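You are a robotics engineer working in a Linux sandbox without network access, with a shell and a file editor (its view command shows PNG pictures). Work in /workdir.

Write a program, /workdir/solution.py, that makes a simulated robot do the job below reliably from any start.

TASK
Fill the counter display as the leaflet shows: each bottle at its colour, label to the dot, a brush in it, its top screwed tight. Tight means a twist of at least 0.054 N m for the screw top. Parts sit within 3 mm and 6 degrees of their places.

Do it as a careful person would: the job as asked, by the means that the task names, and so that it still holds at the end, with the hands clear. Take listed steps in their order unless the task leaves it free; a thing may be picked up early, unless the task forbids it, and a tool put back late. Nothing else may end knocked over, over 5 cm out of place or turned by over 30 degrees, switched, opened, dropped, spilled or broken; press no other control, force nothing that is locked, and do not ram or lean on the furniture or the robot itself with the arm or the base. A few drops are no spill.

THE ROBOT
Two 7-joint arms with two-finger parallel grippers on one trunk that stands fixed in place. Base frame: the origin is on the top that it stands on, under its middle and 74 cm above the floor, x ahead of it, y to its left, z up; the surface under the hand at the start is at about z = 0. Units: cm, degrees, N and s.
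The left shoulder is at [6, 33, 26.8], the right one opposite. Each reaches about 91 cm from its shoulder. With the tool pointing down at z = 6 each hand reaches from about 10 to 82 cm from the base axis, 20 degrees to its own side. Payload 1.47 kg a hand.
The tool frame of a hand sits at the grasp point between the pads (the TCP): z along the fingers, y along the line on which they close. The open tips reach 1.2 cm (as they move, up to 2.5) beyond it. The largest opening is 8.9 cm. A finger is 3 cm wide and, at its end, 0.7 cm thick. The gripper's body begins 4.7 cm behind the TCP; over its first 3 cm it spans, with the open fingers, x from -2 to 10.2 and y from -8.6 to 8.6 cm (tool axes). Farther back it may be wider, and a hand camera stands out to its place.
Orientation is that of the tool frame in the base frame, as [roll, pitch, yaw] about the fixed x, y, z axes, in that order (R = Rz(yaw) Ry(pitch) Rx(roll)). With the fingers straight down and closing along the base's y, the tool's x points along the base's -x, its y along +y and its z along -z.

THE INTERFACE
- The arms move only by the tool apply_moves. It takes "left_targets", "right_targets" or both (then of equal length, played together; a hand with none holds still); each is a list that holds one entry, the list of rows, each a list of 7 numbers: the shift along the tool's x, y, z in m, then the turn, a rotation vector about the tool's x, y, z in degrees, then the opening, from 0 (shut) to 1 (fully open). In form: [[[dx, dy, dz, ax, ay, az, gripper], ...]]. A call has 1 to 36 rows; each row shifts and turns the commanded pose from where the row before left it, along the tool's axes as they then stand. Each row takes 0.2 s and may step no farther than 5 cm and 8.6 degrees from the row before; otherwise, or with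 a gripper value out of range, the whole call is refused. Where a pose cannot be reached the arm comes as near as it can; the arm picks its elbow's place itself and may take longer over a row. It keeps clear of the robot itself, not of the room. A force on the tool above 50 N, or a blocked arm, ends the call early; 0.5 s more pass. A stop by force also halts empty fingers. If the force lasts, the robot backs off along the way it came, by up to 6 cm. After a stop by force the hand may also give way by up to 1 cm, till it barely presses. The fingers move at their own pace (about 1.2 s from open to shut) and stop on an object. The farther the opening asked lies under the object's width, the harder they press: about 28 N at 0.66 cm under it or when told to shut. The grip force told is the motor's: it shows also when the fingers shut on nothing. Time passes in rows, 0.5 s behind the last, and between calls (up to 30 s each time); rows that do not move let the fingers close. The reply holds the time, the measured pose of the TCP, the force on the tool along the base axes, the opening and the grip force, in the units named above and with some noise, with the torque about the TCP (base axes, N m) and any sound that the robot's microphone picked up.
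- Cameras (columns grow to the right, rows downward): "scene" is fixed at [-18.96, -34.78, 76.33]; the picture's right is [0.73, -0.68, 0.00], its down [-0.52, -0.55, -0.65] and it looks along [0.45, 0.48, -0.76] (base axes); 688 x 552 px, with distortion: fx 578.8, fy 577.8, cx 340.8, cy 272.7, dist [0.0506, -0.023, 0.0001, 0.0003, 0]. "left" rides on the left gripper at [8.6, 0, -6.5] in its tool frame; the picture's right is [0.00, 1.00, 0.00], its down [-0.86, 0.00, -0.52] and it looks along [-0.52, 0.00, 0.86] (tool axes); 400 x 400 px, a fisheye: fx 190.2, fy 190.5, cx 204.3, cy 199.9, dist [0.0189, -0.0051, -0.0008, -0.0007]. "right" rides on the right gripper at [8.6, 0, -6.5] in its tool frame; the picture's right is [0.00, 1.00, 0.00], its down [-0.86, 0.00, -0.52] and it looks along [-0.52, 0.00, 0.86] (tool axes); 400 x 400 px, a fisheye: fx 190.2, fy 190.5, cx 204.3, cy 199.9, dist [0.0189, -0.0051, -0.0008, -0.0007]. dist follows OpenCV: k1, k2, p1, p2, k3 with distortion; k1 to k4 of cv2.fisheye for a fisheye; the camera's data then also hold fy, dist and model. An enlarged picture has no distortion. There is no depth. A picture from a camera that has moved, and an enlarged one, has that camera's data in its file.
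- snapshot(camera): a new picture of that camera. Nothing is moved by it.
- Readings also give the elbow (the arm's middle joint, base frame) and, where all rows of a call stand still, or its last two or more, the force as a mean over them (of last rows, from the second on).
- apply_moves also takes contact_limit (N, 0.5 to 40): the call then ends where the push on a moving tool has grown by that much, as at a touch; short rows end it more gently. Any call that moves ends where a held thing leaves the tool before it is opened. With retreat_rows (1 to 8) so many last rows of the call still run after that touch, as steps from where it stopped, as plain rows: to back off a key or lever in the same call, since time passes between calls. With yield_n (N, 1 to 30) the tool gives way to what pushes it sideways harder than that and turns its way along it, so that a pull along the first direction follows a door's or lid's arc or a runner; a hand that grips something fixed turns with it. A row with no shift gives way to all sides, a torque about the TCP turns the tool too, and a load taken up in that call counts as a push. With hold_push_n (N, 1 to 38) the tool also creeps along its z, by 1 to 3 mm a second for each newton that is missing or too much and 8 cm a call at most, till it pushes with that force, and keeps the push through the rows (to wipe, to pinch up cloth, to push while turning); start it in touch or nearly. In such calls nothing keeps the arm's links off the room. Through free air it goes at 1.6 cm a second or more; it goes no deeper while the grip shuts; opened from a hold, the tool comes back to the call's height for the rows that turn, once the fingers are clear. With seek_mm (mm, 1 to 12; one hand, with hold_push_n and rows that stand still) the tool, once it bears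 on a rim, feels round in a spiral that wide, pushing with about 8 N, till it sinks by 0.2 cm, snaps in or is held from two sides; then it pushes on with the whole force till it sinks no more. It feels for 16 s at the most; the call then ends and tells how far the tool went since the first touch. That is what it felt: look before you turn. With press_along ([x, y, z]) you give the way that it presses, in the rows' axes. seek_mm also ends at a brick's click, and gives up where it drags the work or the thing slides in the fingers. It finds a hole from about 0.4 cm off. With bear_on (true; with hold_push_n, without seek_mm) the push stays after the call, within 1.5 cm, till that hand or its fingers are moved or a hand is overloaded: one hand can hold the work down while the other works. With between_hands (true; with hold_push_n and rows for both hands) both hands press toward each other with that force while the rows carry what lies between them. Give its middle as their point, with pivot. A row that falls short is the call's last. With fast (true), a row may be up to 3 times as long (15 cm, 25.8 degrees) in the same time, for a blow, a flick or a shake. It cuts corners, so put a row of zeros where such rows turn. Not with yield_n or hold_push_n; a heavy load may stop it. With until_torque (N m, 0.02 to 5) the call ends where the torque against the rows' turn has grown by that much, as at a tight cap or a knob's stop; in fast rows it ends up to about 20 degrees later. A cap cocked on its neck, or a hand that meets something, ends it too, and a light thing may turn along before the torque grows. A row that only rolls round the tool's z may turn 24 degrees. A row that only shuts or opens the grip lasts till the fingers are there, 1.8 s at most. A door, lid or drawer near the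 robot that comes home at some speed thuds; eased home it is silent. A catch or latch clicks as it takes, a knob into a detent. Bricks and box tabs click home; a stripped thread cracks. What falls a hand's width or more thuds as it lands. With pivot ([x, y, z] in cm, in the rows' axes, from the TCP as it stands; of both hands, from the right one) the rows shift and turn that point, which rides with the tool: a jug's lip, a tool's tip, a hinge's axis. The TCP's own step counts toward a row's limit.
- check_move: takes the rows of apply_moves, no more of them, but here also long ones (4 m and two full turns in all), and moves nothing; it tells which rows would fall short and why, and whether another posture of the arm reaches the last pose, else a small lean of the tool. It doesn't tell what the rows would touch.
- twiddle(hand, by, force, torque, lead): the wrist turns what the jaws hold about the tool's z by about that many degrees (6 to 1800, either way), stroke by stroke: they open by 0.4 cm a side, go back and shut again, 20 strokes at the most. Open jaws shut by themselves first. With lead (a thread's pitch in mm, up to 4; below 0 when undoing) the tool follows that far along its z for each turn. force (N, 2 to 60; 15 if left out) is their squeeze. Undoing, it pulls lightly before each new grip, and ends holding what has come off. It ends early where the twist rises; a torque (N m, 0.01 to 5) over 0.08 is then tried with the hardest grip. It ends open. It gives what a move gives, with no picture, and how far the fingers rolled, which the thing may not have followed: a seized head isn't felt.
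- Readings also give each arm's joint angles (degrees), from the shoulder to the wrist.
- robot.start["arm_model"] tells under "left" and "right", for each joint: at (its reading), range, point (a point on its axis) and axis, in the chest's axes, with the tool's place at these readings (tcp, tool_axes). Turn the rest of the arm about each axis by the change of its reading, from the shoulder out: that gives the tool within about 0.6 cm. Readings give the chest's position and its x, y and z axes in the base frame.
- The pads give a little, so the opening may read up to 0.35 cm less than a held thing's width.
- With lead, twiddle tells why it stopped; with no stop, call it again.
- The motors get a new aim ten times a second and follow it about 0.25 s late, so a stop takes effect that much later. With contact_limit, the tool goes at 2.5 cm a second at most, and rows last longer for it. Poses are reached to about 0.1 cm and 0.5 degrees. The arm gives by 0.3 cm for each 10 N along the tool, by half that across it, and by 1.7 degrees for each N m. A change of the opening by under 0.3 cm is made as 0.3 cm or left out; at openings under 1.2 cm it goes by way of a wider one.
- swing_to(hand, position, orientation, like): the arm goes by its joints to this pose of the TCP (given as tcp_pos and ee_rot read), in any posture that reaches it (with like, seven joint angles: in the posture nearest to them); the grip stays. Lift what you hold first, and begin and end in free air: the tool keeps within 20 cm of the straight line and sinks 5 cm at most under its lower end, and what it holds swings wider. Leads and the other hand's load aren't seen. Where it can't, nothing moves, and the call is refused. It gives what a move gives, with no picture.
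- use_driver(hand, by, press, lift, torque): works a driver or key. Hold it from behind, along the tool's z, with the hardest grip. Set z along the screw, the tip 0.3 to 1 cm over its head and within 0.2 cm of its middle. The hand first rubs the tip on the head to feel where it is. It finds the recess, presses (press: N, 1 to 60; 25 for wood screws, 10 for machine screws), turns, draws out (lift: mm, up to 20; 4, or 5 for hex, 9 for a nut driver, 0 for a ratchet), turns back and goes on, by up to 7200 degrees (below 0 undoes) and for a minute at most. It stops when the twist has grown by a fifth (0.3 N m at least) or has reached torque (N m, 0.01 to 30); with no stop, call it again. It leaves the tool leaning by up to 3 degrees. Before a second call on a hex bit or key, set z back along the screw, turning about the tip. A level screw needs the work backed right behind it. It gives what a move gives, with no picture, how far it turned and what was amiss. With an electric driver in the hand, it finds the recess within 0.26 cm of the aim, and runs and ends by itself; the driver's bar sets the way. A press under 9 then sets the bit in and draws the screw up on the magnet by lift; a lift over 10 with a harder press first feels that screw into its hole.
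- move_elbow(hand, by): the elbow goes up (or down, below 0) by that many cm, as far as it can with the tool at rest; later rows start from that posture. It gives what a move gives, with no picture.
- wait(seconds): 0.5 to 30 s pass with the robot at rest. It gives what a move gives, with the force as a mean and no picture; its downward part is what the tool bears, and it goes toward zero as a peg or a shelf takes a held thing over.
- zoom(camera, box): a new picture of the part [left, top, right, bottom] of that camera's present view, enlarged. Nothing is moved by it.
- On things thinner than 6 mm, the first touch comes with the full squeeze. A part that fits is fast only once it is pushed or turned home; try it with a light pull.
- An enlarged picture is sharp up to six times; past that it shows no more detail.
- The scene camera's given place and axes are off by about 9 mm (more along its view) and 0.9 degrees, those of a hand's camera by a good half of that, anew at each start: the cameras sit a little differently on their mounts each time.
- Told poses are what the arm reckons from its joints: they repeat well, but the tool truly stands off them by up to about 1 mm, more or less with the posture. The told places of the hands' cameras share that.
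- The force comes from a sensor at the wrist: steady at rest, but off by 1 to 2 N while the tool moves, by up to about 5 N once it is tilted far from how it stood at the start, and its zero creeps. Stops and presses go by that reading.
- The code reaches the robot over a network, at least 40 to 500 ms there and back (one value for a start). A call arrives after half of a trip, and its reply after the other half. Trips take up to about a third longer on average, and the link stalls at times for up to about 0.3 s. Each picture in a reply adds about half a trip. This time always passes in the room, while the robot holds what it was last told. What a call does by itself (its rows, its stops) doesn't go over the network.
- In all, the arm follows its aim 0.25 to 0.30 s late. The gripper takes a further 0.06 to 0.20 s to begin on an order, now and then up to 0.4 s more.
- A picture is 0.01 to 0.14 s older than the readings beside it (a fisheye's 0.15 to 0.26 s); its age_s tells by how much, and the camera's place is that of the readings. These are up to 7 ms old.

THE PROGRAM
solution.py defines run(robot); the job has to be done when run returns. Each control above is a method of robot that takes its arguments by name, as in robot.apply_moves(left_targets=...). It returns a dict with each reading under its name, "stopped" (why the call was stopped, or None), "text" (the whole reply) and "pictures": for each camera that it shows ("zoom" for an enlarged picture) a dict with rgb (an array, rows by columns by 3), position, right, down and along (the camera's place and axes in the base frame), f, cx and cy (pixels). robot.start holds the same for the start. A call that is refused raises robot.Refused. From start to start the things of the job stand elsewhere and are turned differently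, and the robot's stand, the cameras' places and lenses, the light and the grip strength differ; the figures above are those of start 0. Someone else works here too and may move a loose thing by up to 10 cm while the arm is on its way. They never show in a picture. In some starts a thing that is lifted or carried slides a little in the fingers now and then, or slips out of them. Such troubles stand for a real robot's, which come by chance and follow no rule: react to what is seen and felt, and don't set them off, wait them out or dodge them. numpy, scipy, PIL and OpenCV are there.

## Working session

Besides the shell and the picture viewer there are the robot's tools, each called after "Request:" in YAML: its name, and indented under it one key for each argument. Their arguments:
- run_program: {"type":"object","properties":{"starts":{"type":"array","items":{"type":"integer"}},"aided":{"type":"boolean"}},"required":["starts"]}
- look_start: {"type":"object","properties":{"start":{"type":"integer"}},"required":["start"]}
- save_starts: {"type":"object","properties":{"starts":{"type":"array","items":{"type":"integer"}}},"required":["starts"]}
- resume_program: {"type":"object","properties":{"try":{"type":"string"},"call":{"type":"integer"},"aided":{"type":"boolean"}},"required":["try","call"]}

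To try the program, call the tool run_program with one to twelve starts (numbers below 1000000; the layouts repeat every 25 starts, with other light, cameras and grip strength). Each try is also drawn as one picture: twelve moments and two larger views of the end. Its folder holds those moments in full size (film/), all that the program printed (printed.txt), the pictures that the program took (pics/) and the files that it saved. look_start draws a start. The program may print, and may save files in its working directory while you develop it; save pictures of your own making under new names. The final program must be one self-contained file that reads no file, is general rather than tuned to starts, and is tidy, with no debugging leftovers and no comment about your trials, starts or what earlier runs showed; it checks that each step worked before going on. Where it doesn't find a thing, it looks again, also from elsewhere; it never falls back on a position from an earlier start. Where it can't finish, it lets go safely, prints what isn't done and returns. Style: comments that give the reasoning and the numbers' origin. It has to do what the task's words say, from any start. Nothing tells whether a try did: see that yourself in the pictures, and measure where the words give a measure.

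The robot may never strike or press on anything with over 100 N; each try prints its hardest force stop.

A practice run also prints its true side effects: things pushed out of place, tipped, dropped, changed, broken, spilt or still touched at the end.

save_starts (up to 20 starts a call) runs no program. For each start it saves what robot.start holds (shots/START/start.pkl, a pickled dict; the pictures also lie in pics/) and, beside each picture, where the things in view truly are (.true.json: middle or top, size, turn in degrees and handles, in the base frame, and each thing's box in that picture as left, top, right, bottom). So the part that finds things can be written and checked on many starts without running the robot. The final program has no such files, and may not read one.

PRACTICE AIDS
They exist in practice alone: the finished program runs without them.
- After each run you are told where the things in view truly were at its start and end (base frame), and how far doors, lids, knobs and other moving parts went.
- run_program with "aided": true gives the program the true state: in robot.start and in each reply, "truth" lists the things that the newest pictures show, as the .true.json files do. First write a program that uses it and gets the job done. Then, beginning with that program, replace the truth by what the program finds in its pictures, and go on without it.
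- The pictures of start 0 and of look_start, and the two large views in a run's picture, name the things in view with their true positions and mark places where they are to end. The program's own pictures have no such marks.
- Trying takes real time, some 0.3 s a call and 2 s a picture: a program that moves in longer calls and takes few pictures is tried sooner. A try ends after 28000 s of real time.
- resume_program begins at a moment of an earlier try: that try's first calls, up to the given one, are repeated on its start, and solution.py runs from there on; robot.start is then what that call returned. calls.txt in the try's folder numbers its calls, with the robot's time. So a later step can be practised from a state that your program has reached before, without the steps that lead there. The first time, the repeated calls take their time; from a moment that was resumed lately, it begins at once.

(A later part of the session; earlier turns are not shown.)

```bash
cd /workdir; cat src/85_work.py
```

```text
# ======================================================================================
# Taking and putting
# ======================================================================================

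# Where a thing's foot sits in the display, and how high above that it would meet the rim
# which it has to pass: a pocket's, a neck's, a brush's head or the slot's.
SEAT_HEIGHTS = {"bottle": 1.2, "brush": 1.9, "top": 5.5}
RIMS = {"bottle": 1.0, "brush": 4.2, "top": 1.6, "card": DISPLAY_TOP - SLOT[2]}
SLIDE = 1.0     # room for a load that has slid down in the fingers

# The task asks for 0.054 N m, and the torque reads to 0.015. The thread runs freely for
# nearly two turns; then its twist rises to 0.1 within 25 degrees, where it bottoms out.
SNUG, TIGHT = 0.03, 0.075
FREE_THREAD, LEAD = 690.0, 0.25     # degrees, and cm for each turn


def seat_of(kind, k):
    return SLOT if kind == "card" else vec(*POCKETS[k][:2], SEAT_HEIGHTS[kind])


def tries(spread, pitch, count):
    """Shifts along two axes, the likeliest first for errors of this spread."""
    steps = pitch * np.arange(-8, 9)
    shifts = grid(steps, steps).reshape(-1, 2)
    return shifts[np.argsort(norm(shifts / spread), kind="stable")[:count]]


class Worker:
    def __init__(self, room, mover, eyes):
        self.room, self.mover, self.eyes = room, mover, eyes

    def grasp(self, hand, thing, tool):
        """From over a thing, go down and shut the fingers on it."""
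        hand.width, opening = width_in(thing.kind, thing.pose.inverse() @ tool), hand.asked
        hand.move(backed(tool, HOVER - 2), rest=0)
        if hand.move(tool, contact_limit=5) and hand.pose.gap(tool)[0] > 0.3:
            hand.move(backed(tool), rest=0)
            raise Missing(thing, thing.middle)
        # A thing that is held over its edges may turn onto its faces.
        hand.grip(min(WIDTHS[thing.kind], hand.width) - 0.8)
        dbg("gripped", thing.kind, hand.side, hand.opening, tool.local(hand.pose.p))  # DBG
        if hand.is_empty or hand.opening > hand.width + 0.3:
            hand.grip(opening)
            hand.move(backed(tool), rest=0)
            raise Missing(thing, thing.middle)
        # The pads centre the thing between them, but along them it stays where it was.
        hand.grasp = thing.pose.inverse() @ tool
        hand.hold = hand.grasp.inverse().shifted(-tool.local(hand.pose.p) * (1, 0, 1))
        hand.load, hand.has_missed = thing, False

    def take(self, thing, hand, posture, grasp):
        """Pick a thing up, unless the last look shows it turned otherwise than it seemed."""
        hand.grip(opening_for(thing.kind, thing.pose, grasp))
        self.mover.go(hand, posture, backed(thing.pose @ grasp), thing.middle)
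        hand.move(backed(thing.pose @ grasp), rest=0)
        view = self.eyes.view(hand.zoom(*sight_of(thing)), thing)
        try:
            self.eyes.confirm(view, thing)
            if read_marks(view, thing):
                dbg("turned otherwise")  # DBG
                return
            tool = thing.pose @ grasp
            hand.check_reach(backed(tool), tool, lifted(thing.kind, tool))
            self.grasp(hand, thing, tool)
        except Missing:
            hand.failed_postures.append(posture)
            raise
        hand.move(lifted(thing.kind, tool), step=2.5, rest=0)
        hand.zoom(hand.pose.at(hand.hold.at(CORES[thing.kind].mean(axis=0))), 3.5)  # DBG

    def sweep(self, thing, hand, posture, start, end):
        """Push a thing along the table. Where it comes to rest has to be seen afterward."""
        hand.grip(0.0)
        self.mover.go(hand, posture, start.raised(HOVER), thing.middle)
        hand.move(start.raised(HOVER), rest=0)
        hand.check_reach(start, end)
        if not hand.move(start, step=0.4, contact_limit=4):
            hand.move(end, step=0.4, contact_limit=6)
        near = thing.middle + hand.aim.p - start.p
        hand.move(hand.aim.raised(HOVER), rest=0)
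        raise Missing(thing, near)

    def drag(self, card, hand, posture, start, end):
        """Press lightly on a card and slide it along; the tips grip it better than the table."""
        hand.grip(0.0)
        self.mover.go(hand, posture, start.raised(HOVER), card.middle)
        hand.move(start.raised(HOVER), rest=0)
        hand.check_reach(start, end)
        if self.touch_down(hand, start.raised(-0.8), limit=2) > -0.4:
            dbg("drag from", hand.pose.p - start.p, hand.reading("wrist_force"))  # DBG
            hand.press(3, end.p - start.p)
            dbg("drag to", hand.pose.p - end.p, hand.reading("wrist_force"))  # DBG
            hand.move(hand.aim.shifted(1.5 * unit(start.p - end.p) + UP), step=0.3, rest=0)
        hand.move(hand.aim.raised(HOVER), rest=0)
        raise Missing(card, card.middle)

    def scoop(self, card, hand, posture, opening, path, grasp):
        """Pinch a fallen card by a raised edge and swing it up."""
        over, tool, *up = path
        hand.grip(opening)
        self.mover.go(hand, posture, over, card.middle)
        hand.move(over, rest=0)
        hand.check_reach(tool, *up)
        hand.move(backed(tool, 3.5), rest=0)
        if not hand.move(tool, step=0.4, contact_limit=4):
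            hand.zoom(hand.pose.at((0, 0, 2)), 6)  # DBG
            hand.grip(0.0)
        dbg("scooped", hand.opening, tool.local(hand.pose.p), hand.reading("wrist_force"), hand.reading("ft_torque"))  # DBG
        if hand.asked > 0 or hand.opening < CARD_THICKNESS / 2:
            hand.grip(opening)
            hand.move(over, rest=0)
            hand.failed_postures.append(posture)
            raise Missing(card, card.middle)
        hand.load, hand.width = card, CARD_THICKNESS
        hand.grasp, hand.hold = grasp, grasp.inverse()
        card.pose = card.base.pose @ Pose(CARD_SEAT)    # where it goes if it is put back
        hand.move(*up, step=0.8, rest=0)
        dbg("  up", hand.opening, hand.reading("wrist_force")); hand.zoom(hand.pose.at((0, 0, 6)), 9); hand.link.call("snapshot", camera="scene"); dbg("  truth", truth_of("card", (hand.pose @ hand.hold @ CARD_MIDDLE).p))  # DBG

    def hand_over(self, giver, posture, pose, taker_posture, grasp):
        """Pass the card to the other hand, which takes it by the middle of its top edge."""
        card, seat, taker = giver.load, giver.load.pose, self.room.other(giver)
        tool = pose @ giver.hold @ grasp
        self.mover.go(giver, posture, pose, tool.p)
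        giver.move(pose, rest=0)
        taker.grip(opening_for("card", seat, grasp))
        self.mover.travel(taker, taker_posture, backed(tool))
        card.pose = pose @ giver.hold
        try:
            self.grasp(taker, card, tool)
        finally:
            card.pose = seat
        self.let_go(giver, "card")

    @staticmethod
    def let_go(hand, kind):
        hand.load = None
        hand.grip(hand.width + LET_GO[kind])
        hand.aim = hand.pose
        hand.move(backed(hand.aim, 3), step=1.5, rest=0)
        hand.move(backed(hand.aim, HOVER - 3), rest=0)

    def carry(self, hand, posture, place):
        """Bring the load over a place; gives the tool's pose for that place."""
        tool = place @ hand.hold.inverse()
        self.mover.go(hand, posture, tool.raised(DESCENT[hand.load.kind]), tool.p)
        hand.move(tool.raised(DESCENT[hand.load.kind]), rest=0)
        hand.check_reach(tool, backed(tool))
        hand.zoom(hand.pose.at(hand.hold.at(CORES[hand.load.kind].mean(axis=0))), 3.5)  # DBG
        return tool

    @staticmethod
    def touch_down(hand, tool, rim=0.0, limit=3.0, step=0.18):
        """Go down to just under a pose, slowly from where the load may meet a rim.

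        Gives how far over the pose the hand has stopped.
        """
        slow_from = tool.raised(rim + SLIDE)
        if hand.aim.p[2] < slow_from.p[2] + 0.1 or not hand.move(slow_from, step=0.5, rest=0,
                                                                 contact_limit=4):
            hand.move(tool.raised(-0.5), step=step, contact_limit=limit)
        return hand.pose.p[2] - tool.p[2]

    def set_down(self, hand, posture, place):
        thing = hand.load
        height = self.touch_down(hand, self.carry(hand, posture, place))
        dbg("set down", thing.kind, height, hand.reading("wrist_force"))  # DBG
        if height > SLIDE + 0.5:
            hand.move(hand.aim.raised(DESCENT[thing.kind] - height), rest=0)
            hand.failed_postures.append(posture)
            raise Trouble(f"something is in the way of the {thing.kind}")
        thing.pose = place
        self.let_go(hand, thing.kind)

    def insert(self, hand, posture, place, k):
        """Put the load into the display, which is measured again from right over the place."""
        thing, display = hand.load, self.room.all("display")[0]
        seat = display.pose.inverse() @ place
        self.carry(hand, posture, place)
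        self.eyes.measure_display(hand, seat.p)
        place = display.pose @ seat
        over = (place @ hand.hold.inverse()).raised(DESCENT[thing.kind])
        hand.move(over, rest=0)
        try:
            {"bottle": self.sink_in, "brush": self.dip_in, "top": self.cap,
             "card": self.slot_in}[thing.kind](hand, place)
        except Trouble:
            hand.has_missed = True
            hand.move(hand.aim.raised(over.p[2] - hand.aim.p[2]), rest=0)
            raise
        thing.pose, thing.base, thing.home, thing.troubles = place, display, k, 0
        self.let_go(hand, thing.kind)

    def tighten(self, top, hand, posture, place, grasp):
        """Take hold from above of a top that sits on its bottle, and screw it on."""
        display = self.room.all("display")[0]
        seat = display.pose.inverse() @ place
        hand.grip(TOP_WIDTH + LET_GO["top"])
        self.mover.go(hand, posture, backed(place @ grasp), place.p)
        self.eyes.measure_display(hand, seat.p)
        top.pose = display.pose @ seat
        hand.check_reach(backed(top.pose @ grasp), top.pose @ grasp)
        self.grasp(hand, top, top.pose @ grasp)
        hand.load = None    # the bottle bears it
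        wrist = Wrist(hand, self.mover.obstacles(hand, skip=[top]), grasp)
        try:
            has_stopped = wrist.screw()
        finally:
            top.turned += wrist.turned
            wrist.go_back(wrist.angle)  # the way up is known to be free from there
            self.let_go(hand, "top")
        # A twist before the thread's end may come from the hand meeting something. It
        # counts only if a new hold on a top that is well on its way meets it at once.
        top.is_tight = has_stopped and (top.turned > FREE_THREAD
                                        or (top.turned > 360 and wrist.turned < 25))
        if not top.is_tight:
            hand.failed_postures.append(posture)
            raise Trouble("a top doesn't get tight")

    @staticmethod
    def ease_in(hand, deep_enough):
        """Get a load off the rim on which it rests; tells if the tool has sunk to a height.

        A push alone may do that, and a spiral after it would only drag the display.
        """
        for _ in range(4):
            before = hand.pose.p[2]
            hand.press(8)
            dbg("  pressed", hand.pose.p[2] - deep_enough, hand.reading("wrist_force"))  # DBG
            if before - hand.pose.p[2] < 0.15 or hand.reading("wrist_force")[2] > 5.5:
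                break
        if hand.pose.p[2] > deep_enough:
            hand.press(5, seek_mm=5)
            dbg("  sought", hand.pose.p[2] - deep_enough, hand.reading("wrist_force"))  # DBG
        height = hand.pose.p[2]
        hand.press(3)
        return height <= deep_enough

    def sink_in(self, hand, place):
        """A bottle that lands on its pocket's rim has to sink by the pocket's depth."""
        tool = place @ hand.hold.inverse()
        height = self.touch_down(hand, tool, RIMS["bottle"])
        dbg("feel bottle", height)  # DBG
        if height > 0.6 and not self.ease_in(hand, hand.pose.p[2] - 0.55):
            raise Trouble("the bottle doesn't go into its pocket")

    def dip_in(self, hand, place):
        """A brush is too slender to feel round with: where it lands, try a little beside it."""
        tool = place @ hand.hold.inverse()
        # The pads fix the brush's place across them; along them it is known less well.
        along_pads = np.cross(tool.R[:, 1], UP)
        for along, across in tries((1.0, 0.55), 0.25, 19):
            aim = tool.shifted(along * along_pads + across * tool.R[:, 1])
            hand.move(aim.raised(RIMS["brush"] + SLIDE), rest=0)
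            height = self.touch_down(hand, aim, RIMS["brush"], step=0.35)
            dbg("feel brush", along, across, height)  # DBG
            if height < 1.2:
                return
            hand.move(aim.raised(RIMS["brush"] + SLIDE), rest=0)
        raise Trouble("the brush doesn't go into the bottle")

    def cap(self, hand, place):
        """Get a top over the brush's head and onto the neck.

        The thread takes hold at once, so that lifting the top then would pull the bottle out.
        To be sure of each height, a touch on the head first tells how far the top has slid.
        """
        tool = place @ hand.hold.inverse()
        beside = tool.shifted(0.8 * tool.R[:, 1])
        hand.move(beside.raised(HOVER - 1), rest=0)
        slid = self.touch_down(hand, beside.raised(RIMS["top"]))
        if slid < -0.4:
            raise Trouble("the top meets no brush's head")
        tool = tool.raised(slid)
        hand.move(hand.aim.raised(0.5), tool.raised(RIMS["top"] + 0.5))
        self.touch_down(hand, tool, RIMS["top"])
        dbg("feel top", slid, hand.pose.p[2] - tool.p[2])  # DBG
        # Once it is past the head, that guides it onto the neck.
        if not self.ease_in(hand, tool.p[2] + 0.9):
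            raise Trouble("the top doesn't go over the brush's head")

    def slot_in(self, hand, place):
        """The slot is only 0.1 cm wider and longer than the card, so one corner goes in first.

        With that corner drawn against the slot's end, the other one just clears the rim.
        """
        rim, half = place.raised(RIMS["card"]), vec(CARD_LENGTH / 2, 0, 0)

        def tool(end, lean, inset, across, depth, yaw=0.0):
            """One corner leads by a lean, so far from its end of the slot and under the rim."""
            corner = Pose(end * half + (-end * inset, across, -depth),
                          rot("z", yaw) @ rot("y", end * lean))
            return rim @ corner @ Pose(-end * half) @ hand.hold.inverse()

        def corner(end):
            return rim.local((hand.pose @ hand.hold).at(end * half))

        # Touching the display beside the slot tells how the card now sits in the fingers.
        end = np.sign(hand.hold.R[0, 0])
        hand.move(tool(-end, 6, 0, 0.7, -8), rest=0)
        heights = {}
        for each in (-end, end):
            hand.move(tool(each, 6, 0, 0.7, -SLIDE - 0.8), rest=0)
            hand.move(tool(each, 6, 0, 0.7, 1.3), step=0.1, contact_limit=1.5)
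            heights[each] = corner(each)[2]
            hand.move(hand.aim.raised(1.0), rest=0)
        droop = np.degrees((heights[1] - heights[-1]) / CARD_LENGTH)
        dbg("card heights", heights, droop)  # DBG
        hand.hold = hand.hold @ Pose((0, 0, -(heights[1] + heights[-1]) / 2), rot("y", droop))

        # The joints stick and slip by as much as the slot's play, so each dab goes where the
        # slot is likeliest after the places that the earlier ones have really met.
        places = np.arange(-0.6, 0.6, 0.01)
        odds = np.exp(-np.abs(places) / 0.15)
        for _ in range(40):
            across = places[ndimage.gaussian_filter1d(odds, 3).argmax()]
            hand.move(tool(end, 6, 1.5, across, -0.35), rest=0)
            hand.move(tool(end, 6, 1.5, across, 0.5), step=0.08, contact_limit=1.5)
            dbg("corner", across, corner(end))  # DBG
            if corner(end)[2] < -0.3:
                across = corner(end)[1]
                break
            odds[np.abs(places - corner(end)[1]) < 0.04] *= 0.2
            odds[np.abs(places - across) < 0.04] *= 0.8
            hand.move(tool(end, 6, 1.5, across, -0.35), rest=0)
        else:
            raise Trouble("the card's corner doesn't find the slot")
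        if not hand.move(tool(end, 6, -1.2, across, 0.5), step=0.08, contact_limit=2):
            raise Trouble("the card's corner doesn't find the slot's end")
        wall = CARD_LENGTH / 2 - end * corner(end)[0]
        dbg("wall", wall, corner(end), hand.reading("wrist_force"))  # DBG
        for press, yaw in ((0.12, 0), (0.2, 0), (0.15, 0.4), (0.15, -0.4), (0.3, 0)):
            hand.move(tool(end, 3.5, wall - press, across, 0.5, yaw), angle=1.0)
            dbg("  pressed", hand.reading("wrist_force"), hand.reading("ft_torque"))  # DBG
            level = tool(end, 0, wall - press, across, 0.5, yaw)
            for _ in range(6):      # the rub in the slot may stop it more than once on the way
                if not hand.move(level, angle=0.25, contact_limit=3.5):
                    break
            dbg("level", press, yaw, corner(end), corner(-end), hand.reading("wrist_force"), hand.reading("ft_torque"))  # DBG
            if corner(-end)[2] > -0.3:
                continue
            # A card that hugs a wall of the slot may catch on it halfway down.
            for aside in (0.0, 0.06, -0.06, 0.12, -0.12):
                hand.move(tool(end, 0, wall + 0.04, across + aside, 0.6, yaw))
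                floor = tool(end, 0, wall + 0.04, across + aside, RIMS["card"], yaw)
                height = self.touch_down(hand, floor, 0, 5, 0.12)
                dbg("card down", aside, height, hand.reading("wrist_force"), hand.reading("ft_torque"))  # DBG
                if height < 0.2:
                    return
                if height > 0.6:    # the other corner rests on the rim after all
                    break
        raise Trouble("the card doesn't go down into the slot")


class Wrist:
    """Turns a hand about a top that it holds from above."""

    def __init__(self, hand, obstacles, grasp):
        self.hand, self.obstacles = hand, obstacles
        self.down = -UP @ grasp.R   # the top's axis in the tool frame
        self.height = hand.aim.p[2]
        self.angle = 0.0    # where the hand stands, from where it took hold
        self.turned = 0.0   # how far it has turned the top

    def twist(self):
        return float(self.hand.reading("ft_torque")[2])

    def stroke(self, by, rise=0.0):
        return [self.hand.aim.raised(rise) @ Pose(R=turn(angle * self.down))
                for angle in np.linspace(0, by, 2 + int(abs(by) // 120))[0 if rise else 1:]]

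    def room(self, way, known=0.0):
        room = max(self.obstacles.free_roll(self.hand.posture, way), known)
        while room > 0 and not self.hand.reaches(*self.stroke(way * room)):
            room -= 15 * (1 + room // 90)
        return max(room, 0)

    def roll(self, by, rise=0.0, angle=None, **how):
        """Only rows that roll about the tool's own axis may be longer than usual."""
        start = self.hand.pose
        try:
            angle = angle or (23.5 if self.down[2] > 0.999 else 8.0)
            return self.hand.move(*self.stroke(by, rise), angle=angle, **how)
        finally:
            self.angle += by + wrap(rotvec(start.R.T @ self.hand.pose.R) @ self.down - by)

    def go_back(self, by):
        """Open and roll back. Each stroke's push takes the hand a little lower than the top."""
        self.hand.grip(TOP_WIDTH + LET_GO["top"])
        self.roll(-by, self.height - LEAD * self.turned / 360 - self.hand.aim.p[2], rest=4)

    def screw(self):
        """Turn the top stroke by stroke, at last by small steps. Tells if the twist got TIGHT."""
        self.roll(0, rest=4)
        slack, begin, end = self.twist(), 0.0, self.room(1)
        twists = None   # those read after each small step, once a stroke has met resistance
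        for _ in range(80):
            if self.turned > FREE_THREAD + 300 or len(twists or []) > 11:
                break
            if end - self.angle < 10:
                end, room = self.angle, self.room(-1, self.angle - begin)
                if room < 25:
                    break
                self.go_back(room)
                slack, begin = self.twist(), self.angle
                dbg("  back", room, slack, self.hand.reading("wrist_force"), self.hand.pose.p[2] - self.height)  # DBG
                self.hand.grip(TOP_WIDTH - 0.8)
            before = self.angle
            try:
                if twists is None:
                    # A light push follows the thread. The arm runs on for a quarter of a
                    # second after a stop, so it turns slowly.
                    if self.roll(min(end - self.angle, 165), angle=5.0, rest=0, until_torque=0.05,
                                 hold_push_n=3, press_along=self.down.tolist()):
                        twists = [0.0]
                    continue
                self.roll(4.0, rest=3)
            finally:
                self.turned += self.angle - before
            twists.append(self.twist() - slack)
            if np.mean(twists[-2:]) > TIGHT:
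                dbg("screw tight", self.turned, np.array(twists))  # DBG
                # The twist has turned the bottle to the end of its play in the pocket.
                self.roll(-4.0)
                return True
            if len(twists) > 5 and max(twists[-3:]) < SNUG:
                dbg("screw false alarm", self.turned, np.array(twists))  # DBG
                twists = None
        dbg("screw fails", self.turned, np.array(twists or []))  # DBG
        return False
```

```bash
cd /workdir/dev; cat y3lib.py; echo ------; cat y4.py; echo ------; cat y2.py
```

```text
from env import *
D=pickle.load(open('/tmp/brushes.pkl','rb'))
def P(d):
    m=Mount(); m.place,m.twist=d['mount']; e=d['e']
    p=Picture(dict(e['data'],rgb=cv2.imread(d['file'])[:,:,::-1].copy()),Pose(*e['tool']),m)
    return p,p.tool@Pose(*e['load'][1:])
------
from y3lib import *
BRISTLES=1.0
def find_bristles(picture, pose):
    """How far the black bristles of a held brush stand off its axis; also gives a score."""
    head = vec(0, 0, BRUSH_LENGTH - 0.5)
    ends = patch((0, 0), 1.2, 0.04, BRISTLES).reshape(-1, 3)
    sight = pose.local(picture.camera.p) - ends
    axes = unit(head - ends)
    sideways = unit(np.cross(axes, sight))
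    bright = picture.logs.min(axis=2)
    def sample(heights, offsets):
        points = (ends[:, None, None] + axes[:, None, None] * vec(*heights)[:, None, None]
                  + sideways[:, None, None] * vec(*offsets)[:, None])
        return picture.sample(bright, pose.at(points))
    stem, tip = sample((0.1, 0.25, 0.5, 0.8, 1.2), (-0.11, 0, 0.11)), sample((-0.2, -0.35, -0.6), (-0.11, 0, 0.11))
    step = np.sort(stem.reshape(len(ends), -1), axis=1)[:, :5].mean(axis=1) - np.sort(tip.reshape(len(ends), -1), axis=1)[:, -4:].mean(axis=1)
    flank = np.abs(sample((0.25, 0.5, 0.8, 1.2), (-0.26, 0.26)) - stem[:, 1:, ::2]).mean(axis=(1, 2))
    score = step + 0.3 * flank
    near = score > score.max() - 0.1
    return score.max(), step[score.argmax()], ends[near].mean(axis=0), np.ptp(ends[near],axis=0)[:2]
if __name__=='__main__':
    R=[]
    t=time.time()
    for d in D:
        p,pose=P(d); hold=Pose(*d['e']['load'][1:])
        s,step,end,sp=find_bristles(p,pose)
        off=hold.R@(end*(1,1,0)); ax=hold.R[:,2]
        lean=round(np.degrees(np.arctan2(ax[0],-ax[2])))
        along=np.cross((0,1,0),ax)
        R.append((lean,s,step,off@along,off[1],*sp,p.inside(p.project(pose.at((0,0,0.3))))))
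    print((time.time()-t)/len(D)); R=np.array(R,float); np.save('/tmp/br.npy',R)
    for l in np.unique(R[:,0]):
        m=(R[:,0]==l); print(l,m.sum(),'inside',R[m,7].mean().round(2),'score pct',np.percentile(R[m,1],(0,5,50)),'along',np.percentile(R[m,3],(0,5,50,95,100)),'across',np.percentile(R[m,4],(0,5,50,95,100)))
------
from env import *
import os
D=[]
for d in sorted(glob.glob('/workdir/runs/0[4-6]*')):
    if not os.path.exists(d+'/log.pkl'): continue
    try: r=Run(d)
    except Exception as e: continue
    if len(r.files)!=len(r.log): continue
    for i,e in enumerate(r.log):
        if e['tag']=='carry' and e.get('load') and e['load'][0]=='brush':
            D.append(dict(run=d.split('/')[-1],t=e['t'],file=r.files[i],e={k:e[k] for k in('data','tool','load','truth')},mount=(r.mounts[e['side']].place,r.mounts[e['side']].twist)))
pickle.dump(D,open('/tmp/brushes.pkl','wb')); print(len(D))
```

```bash
cd /workdir; cat src/00_head.py src/15_things.py src/20_picture.py src/25_fitting.py
```

```text
"""Fill the counter display: six bottles, their brushes, their tops, then the header card.

Units are cm, degrees, N and N m, in the base frame unless a name says otherwise.
"""

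import contextlib
import copy
import heapq
import itertools
import warnings
from functools import cached_property

import cv2
import numpy as np
from scipy import ndimage
from scipy.optimize import least_squares, linear_sum_assignment
from scipy.spatial.transform import Rotation

# With the fingers level, roll and yaw aren't unique; any pair that is given will do.
warnings.filterwarnings("ignore", "Gimbal lock")


class Trouble(Exception):
    """A step didn't go as planned; the job looks again and makes a new plan."""


class Refusal(Trouble):
    """The robot won't move as it is asked to; nothing has been touched."""


class Missing(Trouble):
    """A thing isn't where it was; it is likely to be near a place."""

    def __init__(self, thing, near):
        super().__init__(f"a {thing.kind} isn't where it was")
        self.thing, self.near = thing, near


# A fit may break down on a picture that doesn't show what it should; that is a trouble too.
SETBACKS = (Trouble, ValueError, IndexError, cv2.error)


# ======================================================================================
# The things of the job. Their sizes were measured in enlarged pictures.
# ======================================================================================

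# Each thing's frame has its origin under its middle and z along its upright axis. A
# bottle's label and the card's print face -y. The display's origin lies under the middle
# of its row of dots, which runs along x; the pockets and the slot lie behind it, at +y.
DISPLAY_TOP = 2.2
DOT_RADIUS = 0.9
DOTS = vec(*[(5.0 * (k - 2.5), 0.0, DISPLAY_TOP) for k in range(6)])
POCKETS = DOTS + (0.0, 3.2, -1.0)   # the middles of their floors
SLOT = vec(0.0, 7.42, 0.8)
RACK_TOP, REST_TOP = 5.0, 1.8
CARD_SEAT = vec(0.0, 0.0, 0.6)      # the floor of the rest's slot
RACK_HOLES = vec(*[(3.5 * i, 4.0 * j, 0.8) for i in (-1, 0, 1) for j in (-0.5, 0.5)])

BOTTLE_WIDTH, BOTTLE_DIAGONAL, BOTTLE_HEIGHT = 2.8, 3.55, 4.9
NECK_WIDTH, NECK_FROM = 1.3, 3.7
TOP_WIDTH, TOP_LENGTH = 1.9, 3.4
HEAD_WIDTH, BRUSH_LENGTH = 1.2, 5.2
CARD_LENGTH, CARD_THICKNESS, CARD_HEIGHT = 16.0, 0.2, 11.0
WIDTHS = {"bottle": BOTTLE_WIDTH, "top": TOP_WIDTH, "brush": HEAD_WIDTH, "card": CARD_THICKNESS}
LENGTHS = {"bottle": BOTTLE_HEIGHT, "top": TOP_LENGTH}
BLOCKS = ("display", "rack", "rest")

# Boxes as (middle, size, rounding of the upright edges).
SHAPES = {
    "display": [((0, 3.3, 1.1), (32, 10, DISPLAY_TOP), 0)],
    "rack": [((0, 0, 2.5), (11.5, 8, RACK_TOP), 0)],
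    "rest": [((0, 0, 0.9), (18, 5, REST_TOP), 0)],
    "card": [((0, 0, 5.5), (CARD_LENGTH, CARD_THICKNESS, CARD_HEIGHT), 0)],
    "bottle": [((0, 0, 1.85), (BOTTLE_WIDTH, BOTTLE_WIDTH, 3.7), 0.3),
               ((0, 0, 4.3), (1.4, 1.4, 1.2), 0.7)],
    "brush": [((0, 0, 4.7), (HEAD_WIDTH, HEAD_WIDTH, 1.0), 0.6),
              ((0, 0, 2.1), (0.4, 0.4, 4.2), 0.2)],
    "top": [((0, 0, 1.7), (TOP_WIDTH, TOP_WIDTH, TOP_LENGTH), 0.95)],
}

# Balls (x, y, z, radius) that cover a thing while it is carried.
LOAD_BALLS = {
    "card": [(x, 0, z, 1.0) for x in np.linspace(-7.3, 7.3, 7) for z in (0.8, 4, 7, 10.2)],
    "bottle": [(0, 0, 1.7, 2.3), (0, 0, 4.2, 0.9)],
    "brush": [(0, 0, z, 0.6) for z in (0.5, 2, 3.4, 4.7)],
    "top": [(0, 0, 1.0, 1.3), (0, 0, 2.4, 1.3)],
}


class Thing:
    def __init__(self, kind, pose, base=None):
        self.kind, self.pose = kind, pose
        self.base = base        # the rack, rest or display in which it sits
        self.home = None        # the number of its pocket, once it is in the display
        self.colour = None
        self.turned, self.is_tight = 0.0, False     # how far a top is screwed on
        self.troubles = 0
        self.has_stayed = False     # it seemed to be gone, but a better view found it in place
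        # How plainly each side shows its label or open end (see MARKS); NaN till it is seen.
        self.marks = np.full({"bottle": 4, "top": 2}.get(kind, 1), np.nan)

    @property
    def is_oriented(self):
        return self.marks[0] >= 1 or not np.isnan(self.marks[1:]).any()

    @property
    def is_fallen_card(self):
        return self.kind == "card" and self.pose.R[2, 2] < 0.99

    def boxes(self):
        return [(self.pose @ Pose(middle), size, rounding)
                for middle, size, rounding in SHAPES[self.kind]]

    @property
    def middle(self):
        return self.pose.at(SHAPES[self.kind][0][0])


# ======================================================================================
# Pictures
# ======================================================================================

# A hand camera's told place and axes (right, down, along) in the tool frame.
CAMERA_PLACE = vec(8.6, 0.0, -6.5)
CAMERA_AXES = rot("y", -31.13) @ rot("z", 90.0)

# The tints (see Picture.tint) of the green table and of grey under the room's light.
TABLE_TINT, GREY_TINT = vec(0.21, 0.06), vec(0.03, 0.15)


class Mount:
    """How a camera really sits on its hand: its place, and its turn from the told axes."""

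    def __init__(self):
        self.place, self.twist = CAMERA_PLACE.copy(), np.zeros(3)


class Picture:
    """A hand camera's picture, whole (a fisheye) or enlarged (a pinhole)."""

    def __init__(self, data, tool, mount):
        self.rgb, self.tool, self.mount = data["rgb"], tool, mount
        self.focal = vec(data["f"], data.get("fy", data["f"]))
        self.middle = vec(data["cx"], data["cy"])
        self.fisheye = data["dist"] if data.get("model") == "fisheye" else None
        u, _, vt = np.linalg.svd(vec(data["right"], data["down"], data["along"]).T)
        self.told_axes = u @ vt

    @property
    def camera(self):
        """The camera's pose. The told axes have more digits than the tool's reading."""
        tool_axes = self.told_axes @ CAMERA_AXES.T
        return Pose(self.tool.p + tool_axes @ self.mount.place,
                    self.told_axes @ turn(self.mount.twist))

    def pixels(self, v):
        """The pixels at which directions in the camera's frame appear."""
        if self.fisheye is None:
            return v[..., :2] / np.maximum(v[..., 2:], 1e-3) * self.focal + self.middle
        side = np.hypot(v[..., 0], v[..., 1]) + 1e-9
        angle = np.minimum(np.arctan2(side, v[..., 2]), 1.6)
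        bent = angle * np.polyval([*self.fisheye[::-1], 1.0], angle * angle)
        return v[..., :2] * (bent / side)[..., None] * self.focal + self.middle

    def project(self, points):
        return self.pixels(self.camera.local(points))

    def inside(self, pixels, border=1):
        size = vec(*self.rgb.shape[1::-1])
        return np.all((pixels >= border) & (pixels <= size - 1 - border), axis=-1)

    def read(self, image, pixels):
        """Interpolated values of an image of this picture's size; zero outside it."""
        flat = pixels.reshape(-1, 2).astype(np.float32)
        padded = np.resize(flat, (len(flat) // 1024 + 1, 1024, 2))   # remap takes no long rows
        values = cv2.remap(image, padded, None, cv2.INTER_LINEAR)
        values = values.reshape((-1,) + image.shape[2:])[:len(flat)]
        return values.reshape(pixels.shape[:-1] + image.shape[2:])

    def sample(self, image, points):
        return self.read(image, self.project(points))

    def cover(self, pose, size):
        """The pixels that a box covers, as far as it lies before the camera."""
        points = pose.at(grid(*[np.linspace(-0.5, 0.5, 7)] * 3).reshape(-1, 3) * size)
        points = points[self.camera.local(points)[:, 2] > 3]
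        mask = np.zeros(self.rgb.shape[:2], np.uint8)
        if len(points):
            cv2.fillConvexPoly(mask, cv2.convexHull(np.int32(self.project(points))), 1)
        return mask > 0

    @cached_property
    def logs(self):
        """Logarithms of the colours: their differences don't change with the light."""
        return np.log(cv2.GaussianBlur(self.rgb.astype(np.float32), (0, 0), 0.8) + 10)

    @cached_property
    def tint(self):
        """Per pixel, how green and how warm it is."""
        red, green, blue = cv2.split(self.logs)
        return np.dstack([green - (red + blue) / 2, red - blue])

    @cached_property
    def table(self):
        """The table's tint and brightness here; each picture has a colour cast of its own."""
        tint, bright = self.tint[::3, ::3], self.logs[::3, ::3, 1]
        like = (norm((tint - TABLE_TINT) / (0.1, 0.4)) < 1) & (bright > 3.8)
        if like.mean() < 0.02:
            return TABLE_TINT, float(np.median(bright))
        return np.median(tint[like], axis=0), float(np.median(bright[like]))

    def unlike(self, tint):
        """0 on a ground of this tint, in light or shade, and 1 on other colours or grey."""
        off = norm((self.tint - tint) / (0.2, 0.5))
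        return np.clip((off - 0.2) / 0.6, 0, 1).astype(np.float32)

    @cached_property
    def tinted(self):
        return self.unlike(self.table[0])

    @cached_property
    def apart(self):
        """As tinted, for whole pictures: a small green thing shows mainly by being dark."""
        bright, weight = self.logs[..., 1], self.bare + 1e-3
        around = cv2.GaussianBlur(bright * weight, (0, 0), 8) / cv2.GaussianBlur(weight, (0, 0), 8)
        return np.maximum(self.tinted, np.clip((np.abs(around - bright) - 0.15) / 0.35, 0, 1))

    @cached_property
    def bare(self):
        """1 where the table's tint is seen for certain; dark pixels have no sure tint."""
        bare = (self.tinted < 0.4) & (self.logs[..., 1] > 3.5)
        return cv2.morphologyEx(np.uint8(bare), cv2.MORPH_OPEN, np.ones((3, 3))).astype(np.float32)

    @cached_property
    def wood(self):
        """1 well inside the warm tint of wood; the margin drops the leaflet's small prints."""
        green, warm = cv2.split(np.float32(self.tint - self.table[0] + TABLE_TINT))
        wood = (warm > 0.45) & (green < 0.17) & (self.logs[..., 1] > 3.6)
        wood = cv2.morphologyEx(np.uint8(wood), cv2.MORPH_OPEN, np.ones((11, 11)))
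        return cv2.erode(wood, np.ones((5, 5))).astype(np.float32)

    @cached_property
    def white(self):
        """The weakest colour, as a share of the brightest white in the picture."""
        weakest = cv2.GaussianBlur(self.rgb.min(axis=2).astype(np.float32), (0, 0), 0.7)
        return weakest / max(np.percentile(weakest, 99.5), 1.0)


# ======================================================================================
# Fitting shapes to pictures: first a coarse search, then their outlines
# ======================================================================================

def circle(radius, z, count=24):
    a = np.linspace(0, 2 * np.pi, count, endpoint=False)
    return np.c_[radius * np.cos(a), radius * np.sin(a), np.full(count, z)]


def patch(middle, half, pitch, z):
    """A level square of points about a middle."""
    steps = pitch * np.arange(-round(half / pitch), round(half / pitch) + 1)
    return grid(middle[0] + steps, middle[1] + steps, [z])[:, :, 0]


def correlate(values, weights):
    return cv2.filter2D(values.astype(np.float32), -1, weights.astype(np.float32),
                        borderType=cv2.BORDER_CONSTANT)


def contrast(inside, outside):
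    """Weights that give the mean of one region less the mean of another."""
    return inside / inside.sum() - outside / outside.sum()


def within(local, middle, half):
    return np.all(np.abs(local[..., :2] - middle) <= half, axis=-1)


def best_place(points, scores, yaws, near=None, reach=None):
    """The best score and its pose, from scores(yaw) on a patch of points."""
    barred = 0.0 if near is None else 1e6 * (norm(points[..., :2] - near[:2]) > reach)
    best = (-np.inf, None)
    for yaw in yaws:
        score = scores(yaw) - barred
        i = np.unravel_index(score.argmax(), score.shape)
        if score[i] > best[0]:
            best = (float(score[i]), upright(points[i] * (1, 1, 0), yaw))
    return best


def outline(picture, points, count=64):
    """Points spread along the outline of a convex shape, and its normals in the picture."""
    pixels = picture.project(points)
    ring = cv2.convexHull(pixels.astype(np.float32), returnPoints=False)[:, 0]
    sides = np.roll(pixels[ring], -1, axis=0) - pixels[ring]
    ends = np.cumsum(norm(sides))
    places = (np.arange(count) + 0.5) / count * ends[-1]
    i = np.searchsorted(ends, places)
    share = ((ends[i] - places) / norm(sides[i]))[:, None]
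    return (share * points[ring[i]] + (1 - share) * points[np.roll(ring, -1)[i]],
            unit(sides[i, ::-1] * (1, -1)))


def adjusted(pose, change, about):
    """Shift along x and y; further numbers turn about z, shift along it, and turn about x, y."""
    x, y, yaw, z, roll, pitch = np.pad(change, (0, 6 - len(change)))
    turned = turn(np.degrees([roll, pitch, yaw]))
    return Pose(about + turned @ (pose.p - about) + (x, y, z), turned @ pose.R)


def fit_outline(views, points, pose, freedoms=3, reaches=(0.4, 0.25, 0.15, 0.1), counts=None):
    """Move a convex shape until its outline lies where each view's image falls off.

    views are pairs of a picture and an image of it that is high on the shape. Blur makes a
    shape look larger or smaller all round, so each view's outline may also grow.
    counts(picture, points, normals) may tell which parts of the outline are to be used.
    Gives the pose, the share of the outline that fits, and the growth.
    """
    for reach in reaches:
        about = pose.at(points.mean(axis=0))
        offsets = np.linspace(-reach, reach, 41)
        slopes, misses, strengths, whole = [], [], [], 0
        for index, (picture, image) in enumerate(views):
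            edge, normals = outline(picture, pose.at(points))
            scale = picture.focal[0] / picture.camera.local(about)[2]    # pixels to the cm
            pixels = picture.project(edge)
            probes = pixels[:, None] + normals[:, None] * (offsets * scale)[:, None]
            apron = normals[:, None] * max(1.5, 0.04 * scale)
            fall = picture.read(image, probes - apron) - picture.read(image, probes + apron)
            used = counts(picture, edge, normals) if counts else np.full(len(edge), True)
            seen, whole = used & picture.inside(probes, 3).all(axis=1), whole + used.sum()
            fall *= 1 - 0.3 * (offsets / reach) ** 2
            peak = np.maximum(fall - 0.7 * fall.max(axis=1, keepdims=True), 0) + 1e-9
            peak[np.abs(offsets - offsets[fall.argmax(axis=1), None]) > 0.08] = 0
            misses.append((peak @ offsets / peak.sum(axis=1))[seen])
            strengths.append(fall.max(axis=1)[seen])
            nudged = [adjusted(pose, change, about).at(pose.local(edge))
                      for change in 0.01 * np.eye(freedoms)]
            slope = [np.sum((picture.project(p) - pixels) * normals, axis=1) / (0.01 * scale)
                     for p in nudged]
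            growth = np.tile(np.arange(len(views)) == index, (len(edge), 1))
            slopes.append(np.c_[np.transpose(slope), growth][seen])
        slopes, misses, strengths = map(np.concatenate, (slopes, misses, strengths))
        sharp = strengths > 0.12
        if sharp.sum() < 12:
            return pose, 0.0, 0.0
        weights = sharp * np.minimum(strengths, 0.4) / 0.4
        damping = np.diag([0.05] * freedoms + [3.0] * len(views))
        left = misses * 0
        for _ in range(5):
            robust = weights / (1 + (left / (0.2 * reach)) ** 2)
            change = np.linalg.solve(slopes.T * robust @ slopes + damping,
                                     slopes.T @ (robust * misses))
            left = misses - slopes @ change
        pose = adjusted(pose, change[:freedoms], about)
    fitting = np.sum(sharp & (np.abs(left) < 0.6 * reach))
    return pose, fitting / max(len(sharp), 0.62 * whole), float(change[freedoms:].mean())
```

```bash
cd /workdir; cat src/40_hand.py src/66_close.py
```

```text
# ======================================================================================
# Moving a hand and looking with it
# ======================================================================================

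class Link:
    """The robot's controls, with its newest readings."""

    def __init__(self, robot):
        self.robot, self.readings = robot, robot.start

    def call(self, control, **arguments):
        try:
            reply = getattr(self.robot, control)(**arguments)
        except self.robot.Refused as refusal:
            raise Refusal(str(refusal)) from refusal
        if "left_tcp_pos" in reply:
            self.readings = reply
        return reply


class Hand:
    def __init__(self, link, side):
        self.link, self.side = link, side
        self.arm = Kinematics(link.readings, side)
        self.mount = Mount()
        self.lens = link.readings["pictures"][side]
        self.aim = self.pose    # the commanded pose, from which rows count
        self.asked = min(self.opening, FULL_OPENING)
        self.load = None        # the thing that it holds
        self.hold = None        # that thing's pose in the tool frame
        self.width = 0.0        # its width between the pads
        # Plans go by the grasp as it was meant. The real one is off by up to 0.15 cm, which
        # is more than the fingertips have to spare over the table; a touch makes up for that.
        self.grasp = None
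        self.has_missed = False     # the load didn't go in with this hold
        self.failed_postures = []

    def reading(self, name):
        return np.array(self.link.readings[f"{self.side}_{name}"], float)

    @property
    def pose(self):
        turned = Rotation.from_euler("xyz", self.reading("ee_rot"), degrees=True)
        return Pose(self.reading("tcp_pos"), turned.as_matrix())

    @property
    def posture(self):
        return self.reading("joint angles")

    @property
    def opening(self):
        return float(self.reading("gripper_width"))

    @property
    def is_empty(self):
        """The fingers are told to shut 0.8 cm under the width; the pads give by half that."""
        return self.opening < self.asked + min(0.35, 0.4 * self.width)

    def check_load(self):
        if self.load is not None and self.is_empty:
            thing, self.load = self.load, None
            raise Missing(thing, self.pose.p)

    def rows(self, path):
        return [[*(a.local(b.p) / 100).tolist(), *rotvec(a.R.T @ b.R).tolist(),
                 self.asked / FULL_OPENING] for a, b in zip(path, path[1:])]

    def move(self, *poses, step=4.0, angle=8.0, rest=1, **limits):
        """Go straight through the poses and rest some rows. Tells if a limit stopped it."""
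        path = along_path([self.aim, *poses], step, angle) + [poses[-1]] * rest
        for first in range(0, len(path) - 1, 36):
            part = path[first:first + 37]
            targets = {f"{self.side}_targets": [self.rows(part)]}
            stopped = self.link.call("apply_moves", **targets, **limits)["stopped"]
            self.aim = part[-1]
            if stopped:
                # After a stop the commanded pose lies on the path, as far as the tool got.
                here = self.pose
                self.aim = min(along_path(part, 0.02, 0.25),
                               key=lambda p: norm(vec(*p.gap(here)) * (1, 0.1)))
            distance, turned = self.aim.gap(self.pose)
            # The commanded pose isn't told and drifts from the sum of the rows, while the
            # measured one sticks some 0.03 cm off it: halfway between them is the best guess.
            astray = distance > 0.6 or turned > 3.0
            self.aim = self.aim.toward(self.pose, 1.0 if astray else 0.5)
            self.check_load()
            if stopped:
                return stopped
            if astray:
                self.failed_postures.append(self.posture)
                raise Trouble(f"the {self.side} hand fell short by {distance:.1f} cm")
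        return None

    def reaches(self, *poses):
        """Ask the robot whether it would get through these poses: it keeps clear of itself."""
        rows = self.rows(along_path([self.aim, *poses], 2.0, 20.0))
        reply = self.link.call("check_move", **{f"{self.side}_targets": [rows]})
        return "fall short" not in reply["text"]

    def check_reach(self, *poses):
        if not self.reaches(*poses):
            self.failed_postures.append(self.posture)
            raise Refusal(f"the {self.side} arm would fall short from this posture")

    def press(self, force, along=(0, 0, 0), **seek):
        """Push straight down, on the spot or along a way; with seek_mm, feel round for a hole."""
        shifts = np.linspace((0, 0, 0), along, 9 + int(4 * norm(vec(*along))))
        targets = {f"{self.side}_targets": [self.rows([self.aim.shifted(s) for s in shifts])]}
        self.link.call("apply_moves", **targets, hold_push_n=force, **seek,
                       press_along=(-UP @ self.aim.R).tolist())
        self.aim = self.pose

    def grip(self, opening):
        self.asked = float(np.clip(opening, 0.0, FULL_OPENING))
        targets = {f"{self.side}_targets": [self.rows([self.aim, self.aim])]}
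        self.link.call("apply_moves", **targets)

    def swing(self, posture, pose=None):
        """Go by the joints to a posture; its pose may be given more exactly."""
        pose = pose or self.arm.pose(posture)
        angles = Rotation.from_matrix(pose.R).as_euler("xyz", degrees=True)
        reply = self.link.call("swing_to", hand=self.side, position=pose.p.tolist(),
                               orientation=angles.tolist(), like=posture.tolist())
        distance, turned = pose.gap(self.pose)
        astray = reply["stopped"] or distance > 1.0 or turned > 4.0
        self.aim = self.pose if astray else pose
        self.check_load()
        if astray:
            raise Trouble(f"the {self.side} arm's swing ended early: {reply['stopped']}")

    def snapshot(self):
        data = self.link.call("snapshot", camera=self.side)["pictures"][self.side]
        return Picture(data, self.pose, self.mount)

    def zoom(self, point, radius):
        """An enlarged picture of a ball about a point, or None if that is out of view."""
        direction = Pose(self.pose.at(self.mount.place), self.pose.R @ CAMERA_AXES).local(point)
        whole = Picture(self.lens, self.pose, self.mount)
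        middle, size = whole.pixels(direction), min(whole.rgb.shape[:2])
        if not whole.inside(middle, 20):
            return None
        # Enlarging more than six times shows no more detail.
        half = np.clip(whole.focal[0] * np.arctan(radius / norm(direction)), size / 12, size / 3)
        middle = np.clip(middle, half, size - half)
        box = [int(round(v)) for v in (*(middle - half), *(middle + half))]
        data = self.link.call("zoom", camera=self.side, box=box)["pictures"]["zoom"]
        return Picture(data, self.pose, self.mount)


# ======================================================================================
# Small things in enlarged pictures: what they are, where, and which way round
# ======================================================================================

def cylinder(radius, bottom, top):
    return np.vstack([circle(radius, bottom), circle(radius, top)])


# The convex part of each thing that stands out (of a bottle, the polish in its glass),
# and the faint parts that tell its ends apart.
CORES = {"bottle": box_corners((2.44, 2.44, 3.06)) + (0, 0, 1.83),
         "top": cylinder(TOP_WIDTH / 2, 0, TOP_LENGTH),
         "brush": cylinder(HEAD_WIDTH / 2, BRUSH_LENGTH - 1, BRUSH_LENGTH),
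         "card": box_corners((CARD_LENGTH, CARD_THICKNESS, 9.8)) + (0, 0, 6.1)}
STEMS = {"bottle": cylinder(0.65, 3.7, BOTTLE_HEIGHT), "brush": cylinder(0.17, 0, 4.2)}

# How a thing can rest with its core over the origin, and the yaws that look different.
LYING = {"bottle": Pose((-1.83, 0, BOTTLE_WIDTH / 2), rot("y", 90)),
         "top": Pose((-TOP_LENGTH / 2, 0, TOP_WIDTH / 2), rot("y", 90)),
         "brush": Pose((-4.7, 0, 0.15), rot("y", 84))}
ON_EDGE = Pose((-1.83, 0, BOTTLE_DIAGONAL / 2), rot("y", 90) @ rot("z", 45))
STANCES = [("bottle", Pose(), range(0, 90, 10)), ("bottle", LYING["bottle"], range(0, 360, 10)),
           ("bottle", ON_EDGE, range(0, 360, 10)), ("brush", LYING["brush"], range(0, 360, 6)),
           ("top", Pose(), [0]), ("top", LYING["top"], range(0, 180, 10))]


class View:
    """An enlarged picture, with what is known of the room taken out of it."""

    def __init__(self, picture, things):
        self.picture = picture
        self.foreign = picture.tinted.copy()    # 1 on what is neither the table nor a block
        known = np.zeros(self.foreign.shape, bool)
        for thing in things:
            for pose, size, _ in thing.boxes():
                if thing.kind in BLOCKS:
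                    self.take_out(pose, vec(*size), thing.kind != "display")
                else:
                    known |= picture.cover(pose, size)
            for dot in DOTS if thing.kind == "display" else ():
                known |= picture.cover(thing.pose @ Pose(dot), vec(2, 2, 0) * DOT_RADIUS)
        self.unknown = np.where(known, np.float32(0.3), self.foreign)

    def take_out(self, pose, size, is_wooden):
        """Each face has a light of its own. The rack's holes and the display are dark."""
        picture, eye = self.picture, pose.local(self.picture.camera.p)
        bright = picture.logs.max(axis=2)
        for axis in np.eye(3)[np.abs(eye) > size / 2]:
            face = pose @ Pose(np.sign(eye) * axis * size / 2)
            inner, outer = (picture.cover(face, size * (1 - axis) + more) for more in (0, 1))
            if inner.any():
                excess = bright - np.median(bright[inner])
                other = (picture.unlike(np.median(picture.tint[inner], axis=0)) * (excess > -0.7)
                         if is_wooden else np.clip(2 * excess - 0.8, 0, 1))
                self.foreign[outer] = np.minimum(self.foreign, other)[outer]


def upper_face(thing):
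    heights = thing.pose.at(CORES[thing.kind])[:, 2]
    return CORES[thing.kind][heights > heights.mean() - 0.3]


def far_edges(picture, points, normals):
    """The edges of an upper face, but for those under which the thing's side is seen."""
    downward = picture.project(points - UP) - picture.project(points)
    pixels_to_cm = picture.focal[0] / picture.camera.local(points)[:, 2]
    return np.sum(downward * normals, axis=1) < 0.15 * pixels_to_cm


def match_shape(views, thing, part, turns, reach):
    """The score and pose, near a thing's own, at which a part of it fits the views best."""
    pitch, half = 0.1, 60
    middle = thing.pose.at(part.mean(axis=0))
    points = patch(middle, reach + 6, pitch, middle[2])
    shown = [np.where(view.picture.inside(view.picture.project(points)),
                      view.picture.sample(view.unknown, points), 0.3) for view in views]
    stem = [STEMS[thing.kind]] if thing.kind in STEMS and thing.base is None else []
    stance = thing.pose.shifted(-middle * (1, 1, 0))

    def shadow(parts, pose, eye):
        mask = np.zeros((2 * half + 1,) * 2, np.float32)
        for corners in parts:
            rays = pose.at(corners) - eye
            on_plane = eye + rays * (middle[2] - eye[2]) / rays[:, 2:]
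            cells = (on_plane - middle)[:, 1::-1] / pitch + half
            cv2.fillConvexPoly(mask, cv2.convexHull(np.int32(cells * 8)), 1, shift=3)
        return mask

    def scores(yaw):
        pose, total = upright(middle * (1, 1, 0), yaw) @ stance, 0.0
        for view, image in zip(views, shown):
            plain = shadow([part] + stem, pose, view.picture.camera.p)
            whole = shadow([CORES[thing.kind]] + stem, pose, view.picture.camera.p)
            rim = cv2.dilate(whole, np.ones((3, 3)), iterations=4) - whole
            total = total + correlate(image, contrast(plain + whole, rim)) / len(views)
        return total

    score, place = best_place(points, scores, turns, middle, reach)
    return score, place @ stance


def locate(views, thing, turns=(-10, 0, 10), reach=1.0):
    """How well a small thing fits near its supposed pose, from 0 to 1, and its pose there.

    Upright sides mirror the ground: a bottle's always, the others' in some light.
    """
    is_bottle = thing.kind == "bottle"
    is_round = not is_bottle and abs(thing.pose.R[2, 2]) > 0.9
    whole, upper, found = CORES[thing.kind], upper_face(thing), []
    for part in [upper] if is_bottle else [whole, upper] if is_round else [whole]:
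        score, pose = match_shape(views, thing, part, [0] if is_round else turns, reach)
        pose, fitting, growth = fit_outline([(view.picture, view.foreign) for view in views], part,
                                            pose, 2 if is_round else 3,
                                            counts=far_edges if is_bottle else None)
        found.append(((score + fitting * (abs(growth) < 0.12)) / 2, pose))
    return max(found, key=lambda pair: pair[0])


def locate_card(picture, card):
    """The card is found by its wooden rest, as its own white may stand against the leaflet."""
    def beside_card(picture, points, _):
        corners = picture.project(card.pose.at(CORES["card"]))
        hull = cv2.convexHull(np.float32(corners))
        return vec(*[cv2.pointPolygonTest(hull, pixel, True) < -8
                     for pixel in picture.project(points).tolist()]) > 0

    warm = np.clip((picture.tint[..., 1] - picture.table[0][1] - 0.15) / 0.35, 0, 1)
    middle, size, _ = SHAPES["rest"][0]
    pose, fitting, _ = fit_outline([(picture, np.float32(warm))], box_corners(size) + middle,
                                   card.base.pose, 3, (1.0, 0.6, 0.3, 0.2, 0.12), beside_card)
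    return fitting, pose @ card.base.pose.inverse() @ card.pose


def is_toppled(thing):
    return thing.kind != "top" and not thing.pose.is_upright


def recognise(views, near, reach):
    """How well the likeliest small thing about a place on the ground fits, and that thing."""
    found = []
    for kind, stance, yaws in STANCES:
        score, pose = locate(views, Thing(kind, stance.shifted(near)), yaws, reach)
        found.append((score, Thing(kind, pose)))
    dbg("recognise", near, np.array([score for score, _ in found]))  # DBG
    # From above, a standing bottle looks much like a lying one, which is far less likely.
    return max(found, key=lambda pair: pair[0] - 0.08 * is_toppled(pair[1]))


def inked(picture, face):
    """How much fine dark print a face bears: 1 or more on a label, under 0.4 on glass."""
    steps = np.linspace(-0.78, 0.78, 48)
    bright = picture.sample(picture.logs, face.at(grid(steps, steps, [0])[:, :, 0])).mean(axis=2)
    lines = cv2.morphologyEx(cv2.blur(bright, (1, 5)), cv2.MORPH_BLACKHAT, np.ones((1, 17)))
    return float(lines.mean()) / 0.06


def hollow(picture, face):
    """How much darker a bore is than its rim: 1 or more at a top's open end."""
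    bore, rim = (picture.sample(picture.logs, face.at(circle(radius, 0))).mean(axis=1)
                 for radius in (0.45, 0.78))
    return float(np.median(rim - bore)) / 0.22


END_FOR_END = Pose((0, 0, TOP_LENGTH), rot("y", 180))

# The turns that leave a thing's shape as it is, the face (z outward) that tells them apart,
# and the measure of what marks that face.
MARKS = {"bottle": ([upright((0, 0, 0), 90 * k) for k in range(4)],
                    Pose((0, -BOTTLE_WIDTH / 2, 2.15), rot("x", 90)), inked),
         "top": ([Pose(), END_FOR_END], Pose((0, 0, 0), rot("x", 180)), hollow)}


def faces(thing):
    turns, face, _ = MARKS[thing.kind]
    return [thing.pose @ turned @ face for turned in turns]


def read_marks(view, thing):
    """Note what a view shows of a thing's faces. Tells if that turned the thing's frame."""
    if thing.kind not in MARKS:
        return False
    turns, _, measure = MARKS[thing.kind]
    # A top's rim is so narrow that its place has to be taken from this very picture.
    seen = Thing("top", locate([view], thing)[1]) if thing.kind == "top" else thing
    for k, face in enumerate(faces(seen)):
        if unit(view.picture.camera.p - face.p) @ face.R[:, 2] > 0.33:
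            thing.marks[k] = np.fmax(thing.marks[k], measure(view.picture, face))
    best = int(np.nan_to_num(thing.marks, nan=0.5).argmax())
    thing.pose, thing.marks = thing.pose @ turns[best], np.roll(thing.marks, -best)
    return best != 0


def colour_at(picture, points):
    """A colour as its way from grey, at most 1 long and free of the picture's own cast."""
    tint = np.median(picture.sample(picture.tint, points), axis=0) - picture.table[0] + TABLE_TINT
    away = (tint - GREY_TINT) * (1.15, 1.0)
    return away / (norm(away) + 0.3)


def polish_colour(picture, bottle):
    if not bottle.pose.is_upright:  # near its foot, where no label covers the polish
        return colour_at(picture, bottle.pose.at((0, 0, 0.75)) + circle(0.25, 1.2))
    upper = bottle.pose.at(upper_face(bottle))
    return colour_at(picture, upper.mean(axis=0) + circle(0.98, 0))
```

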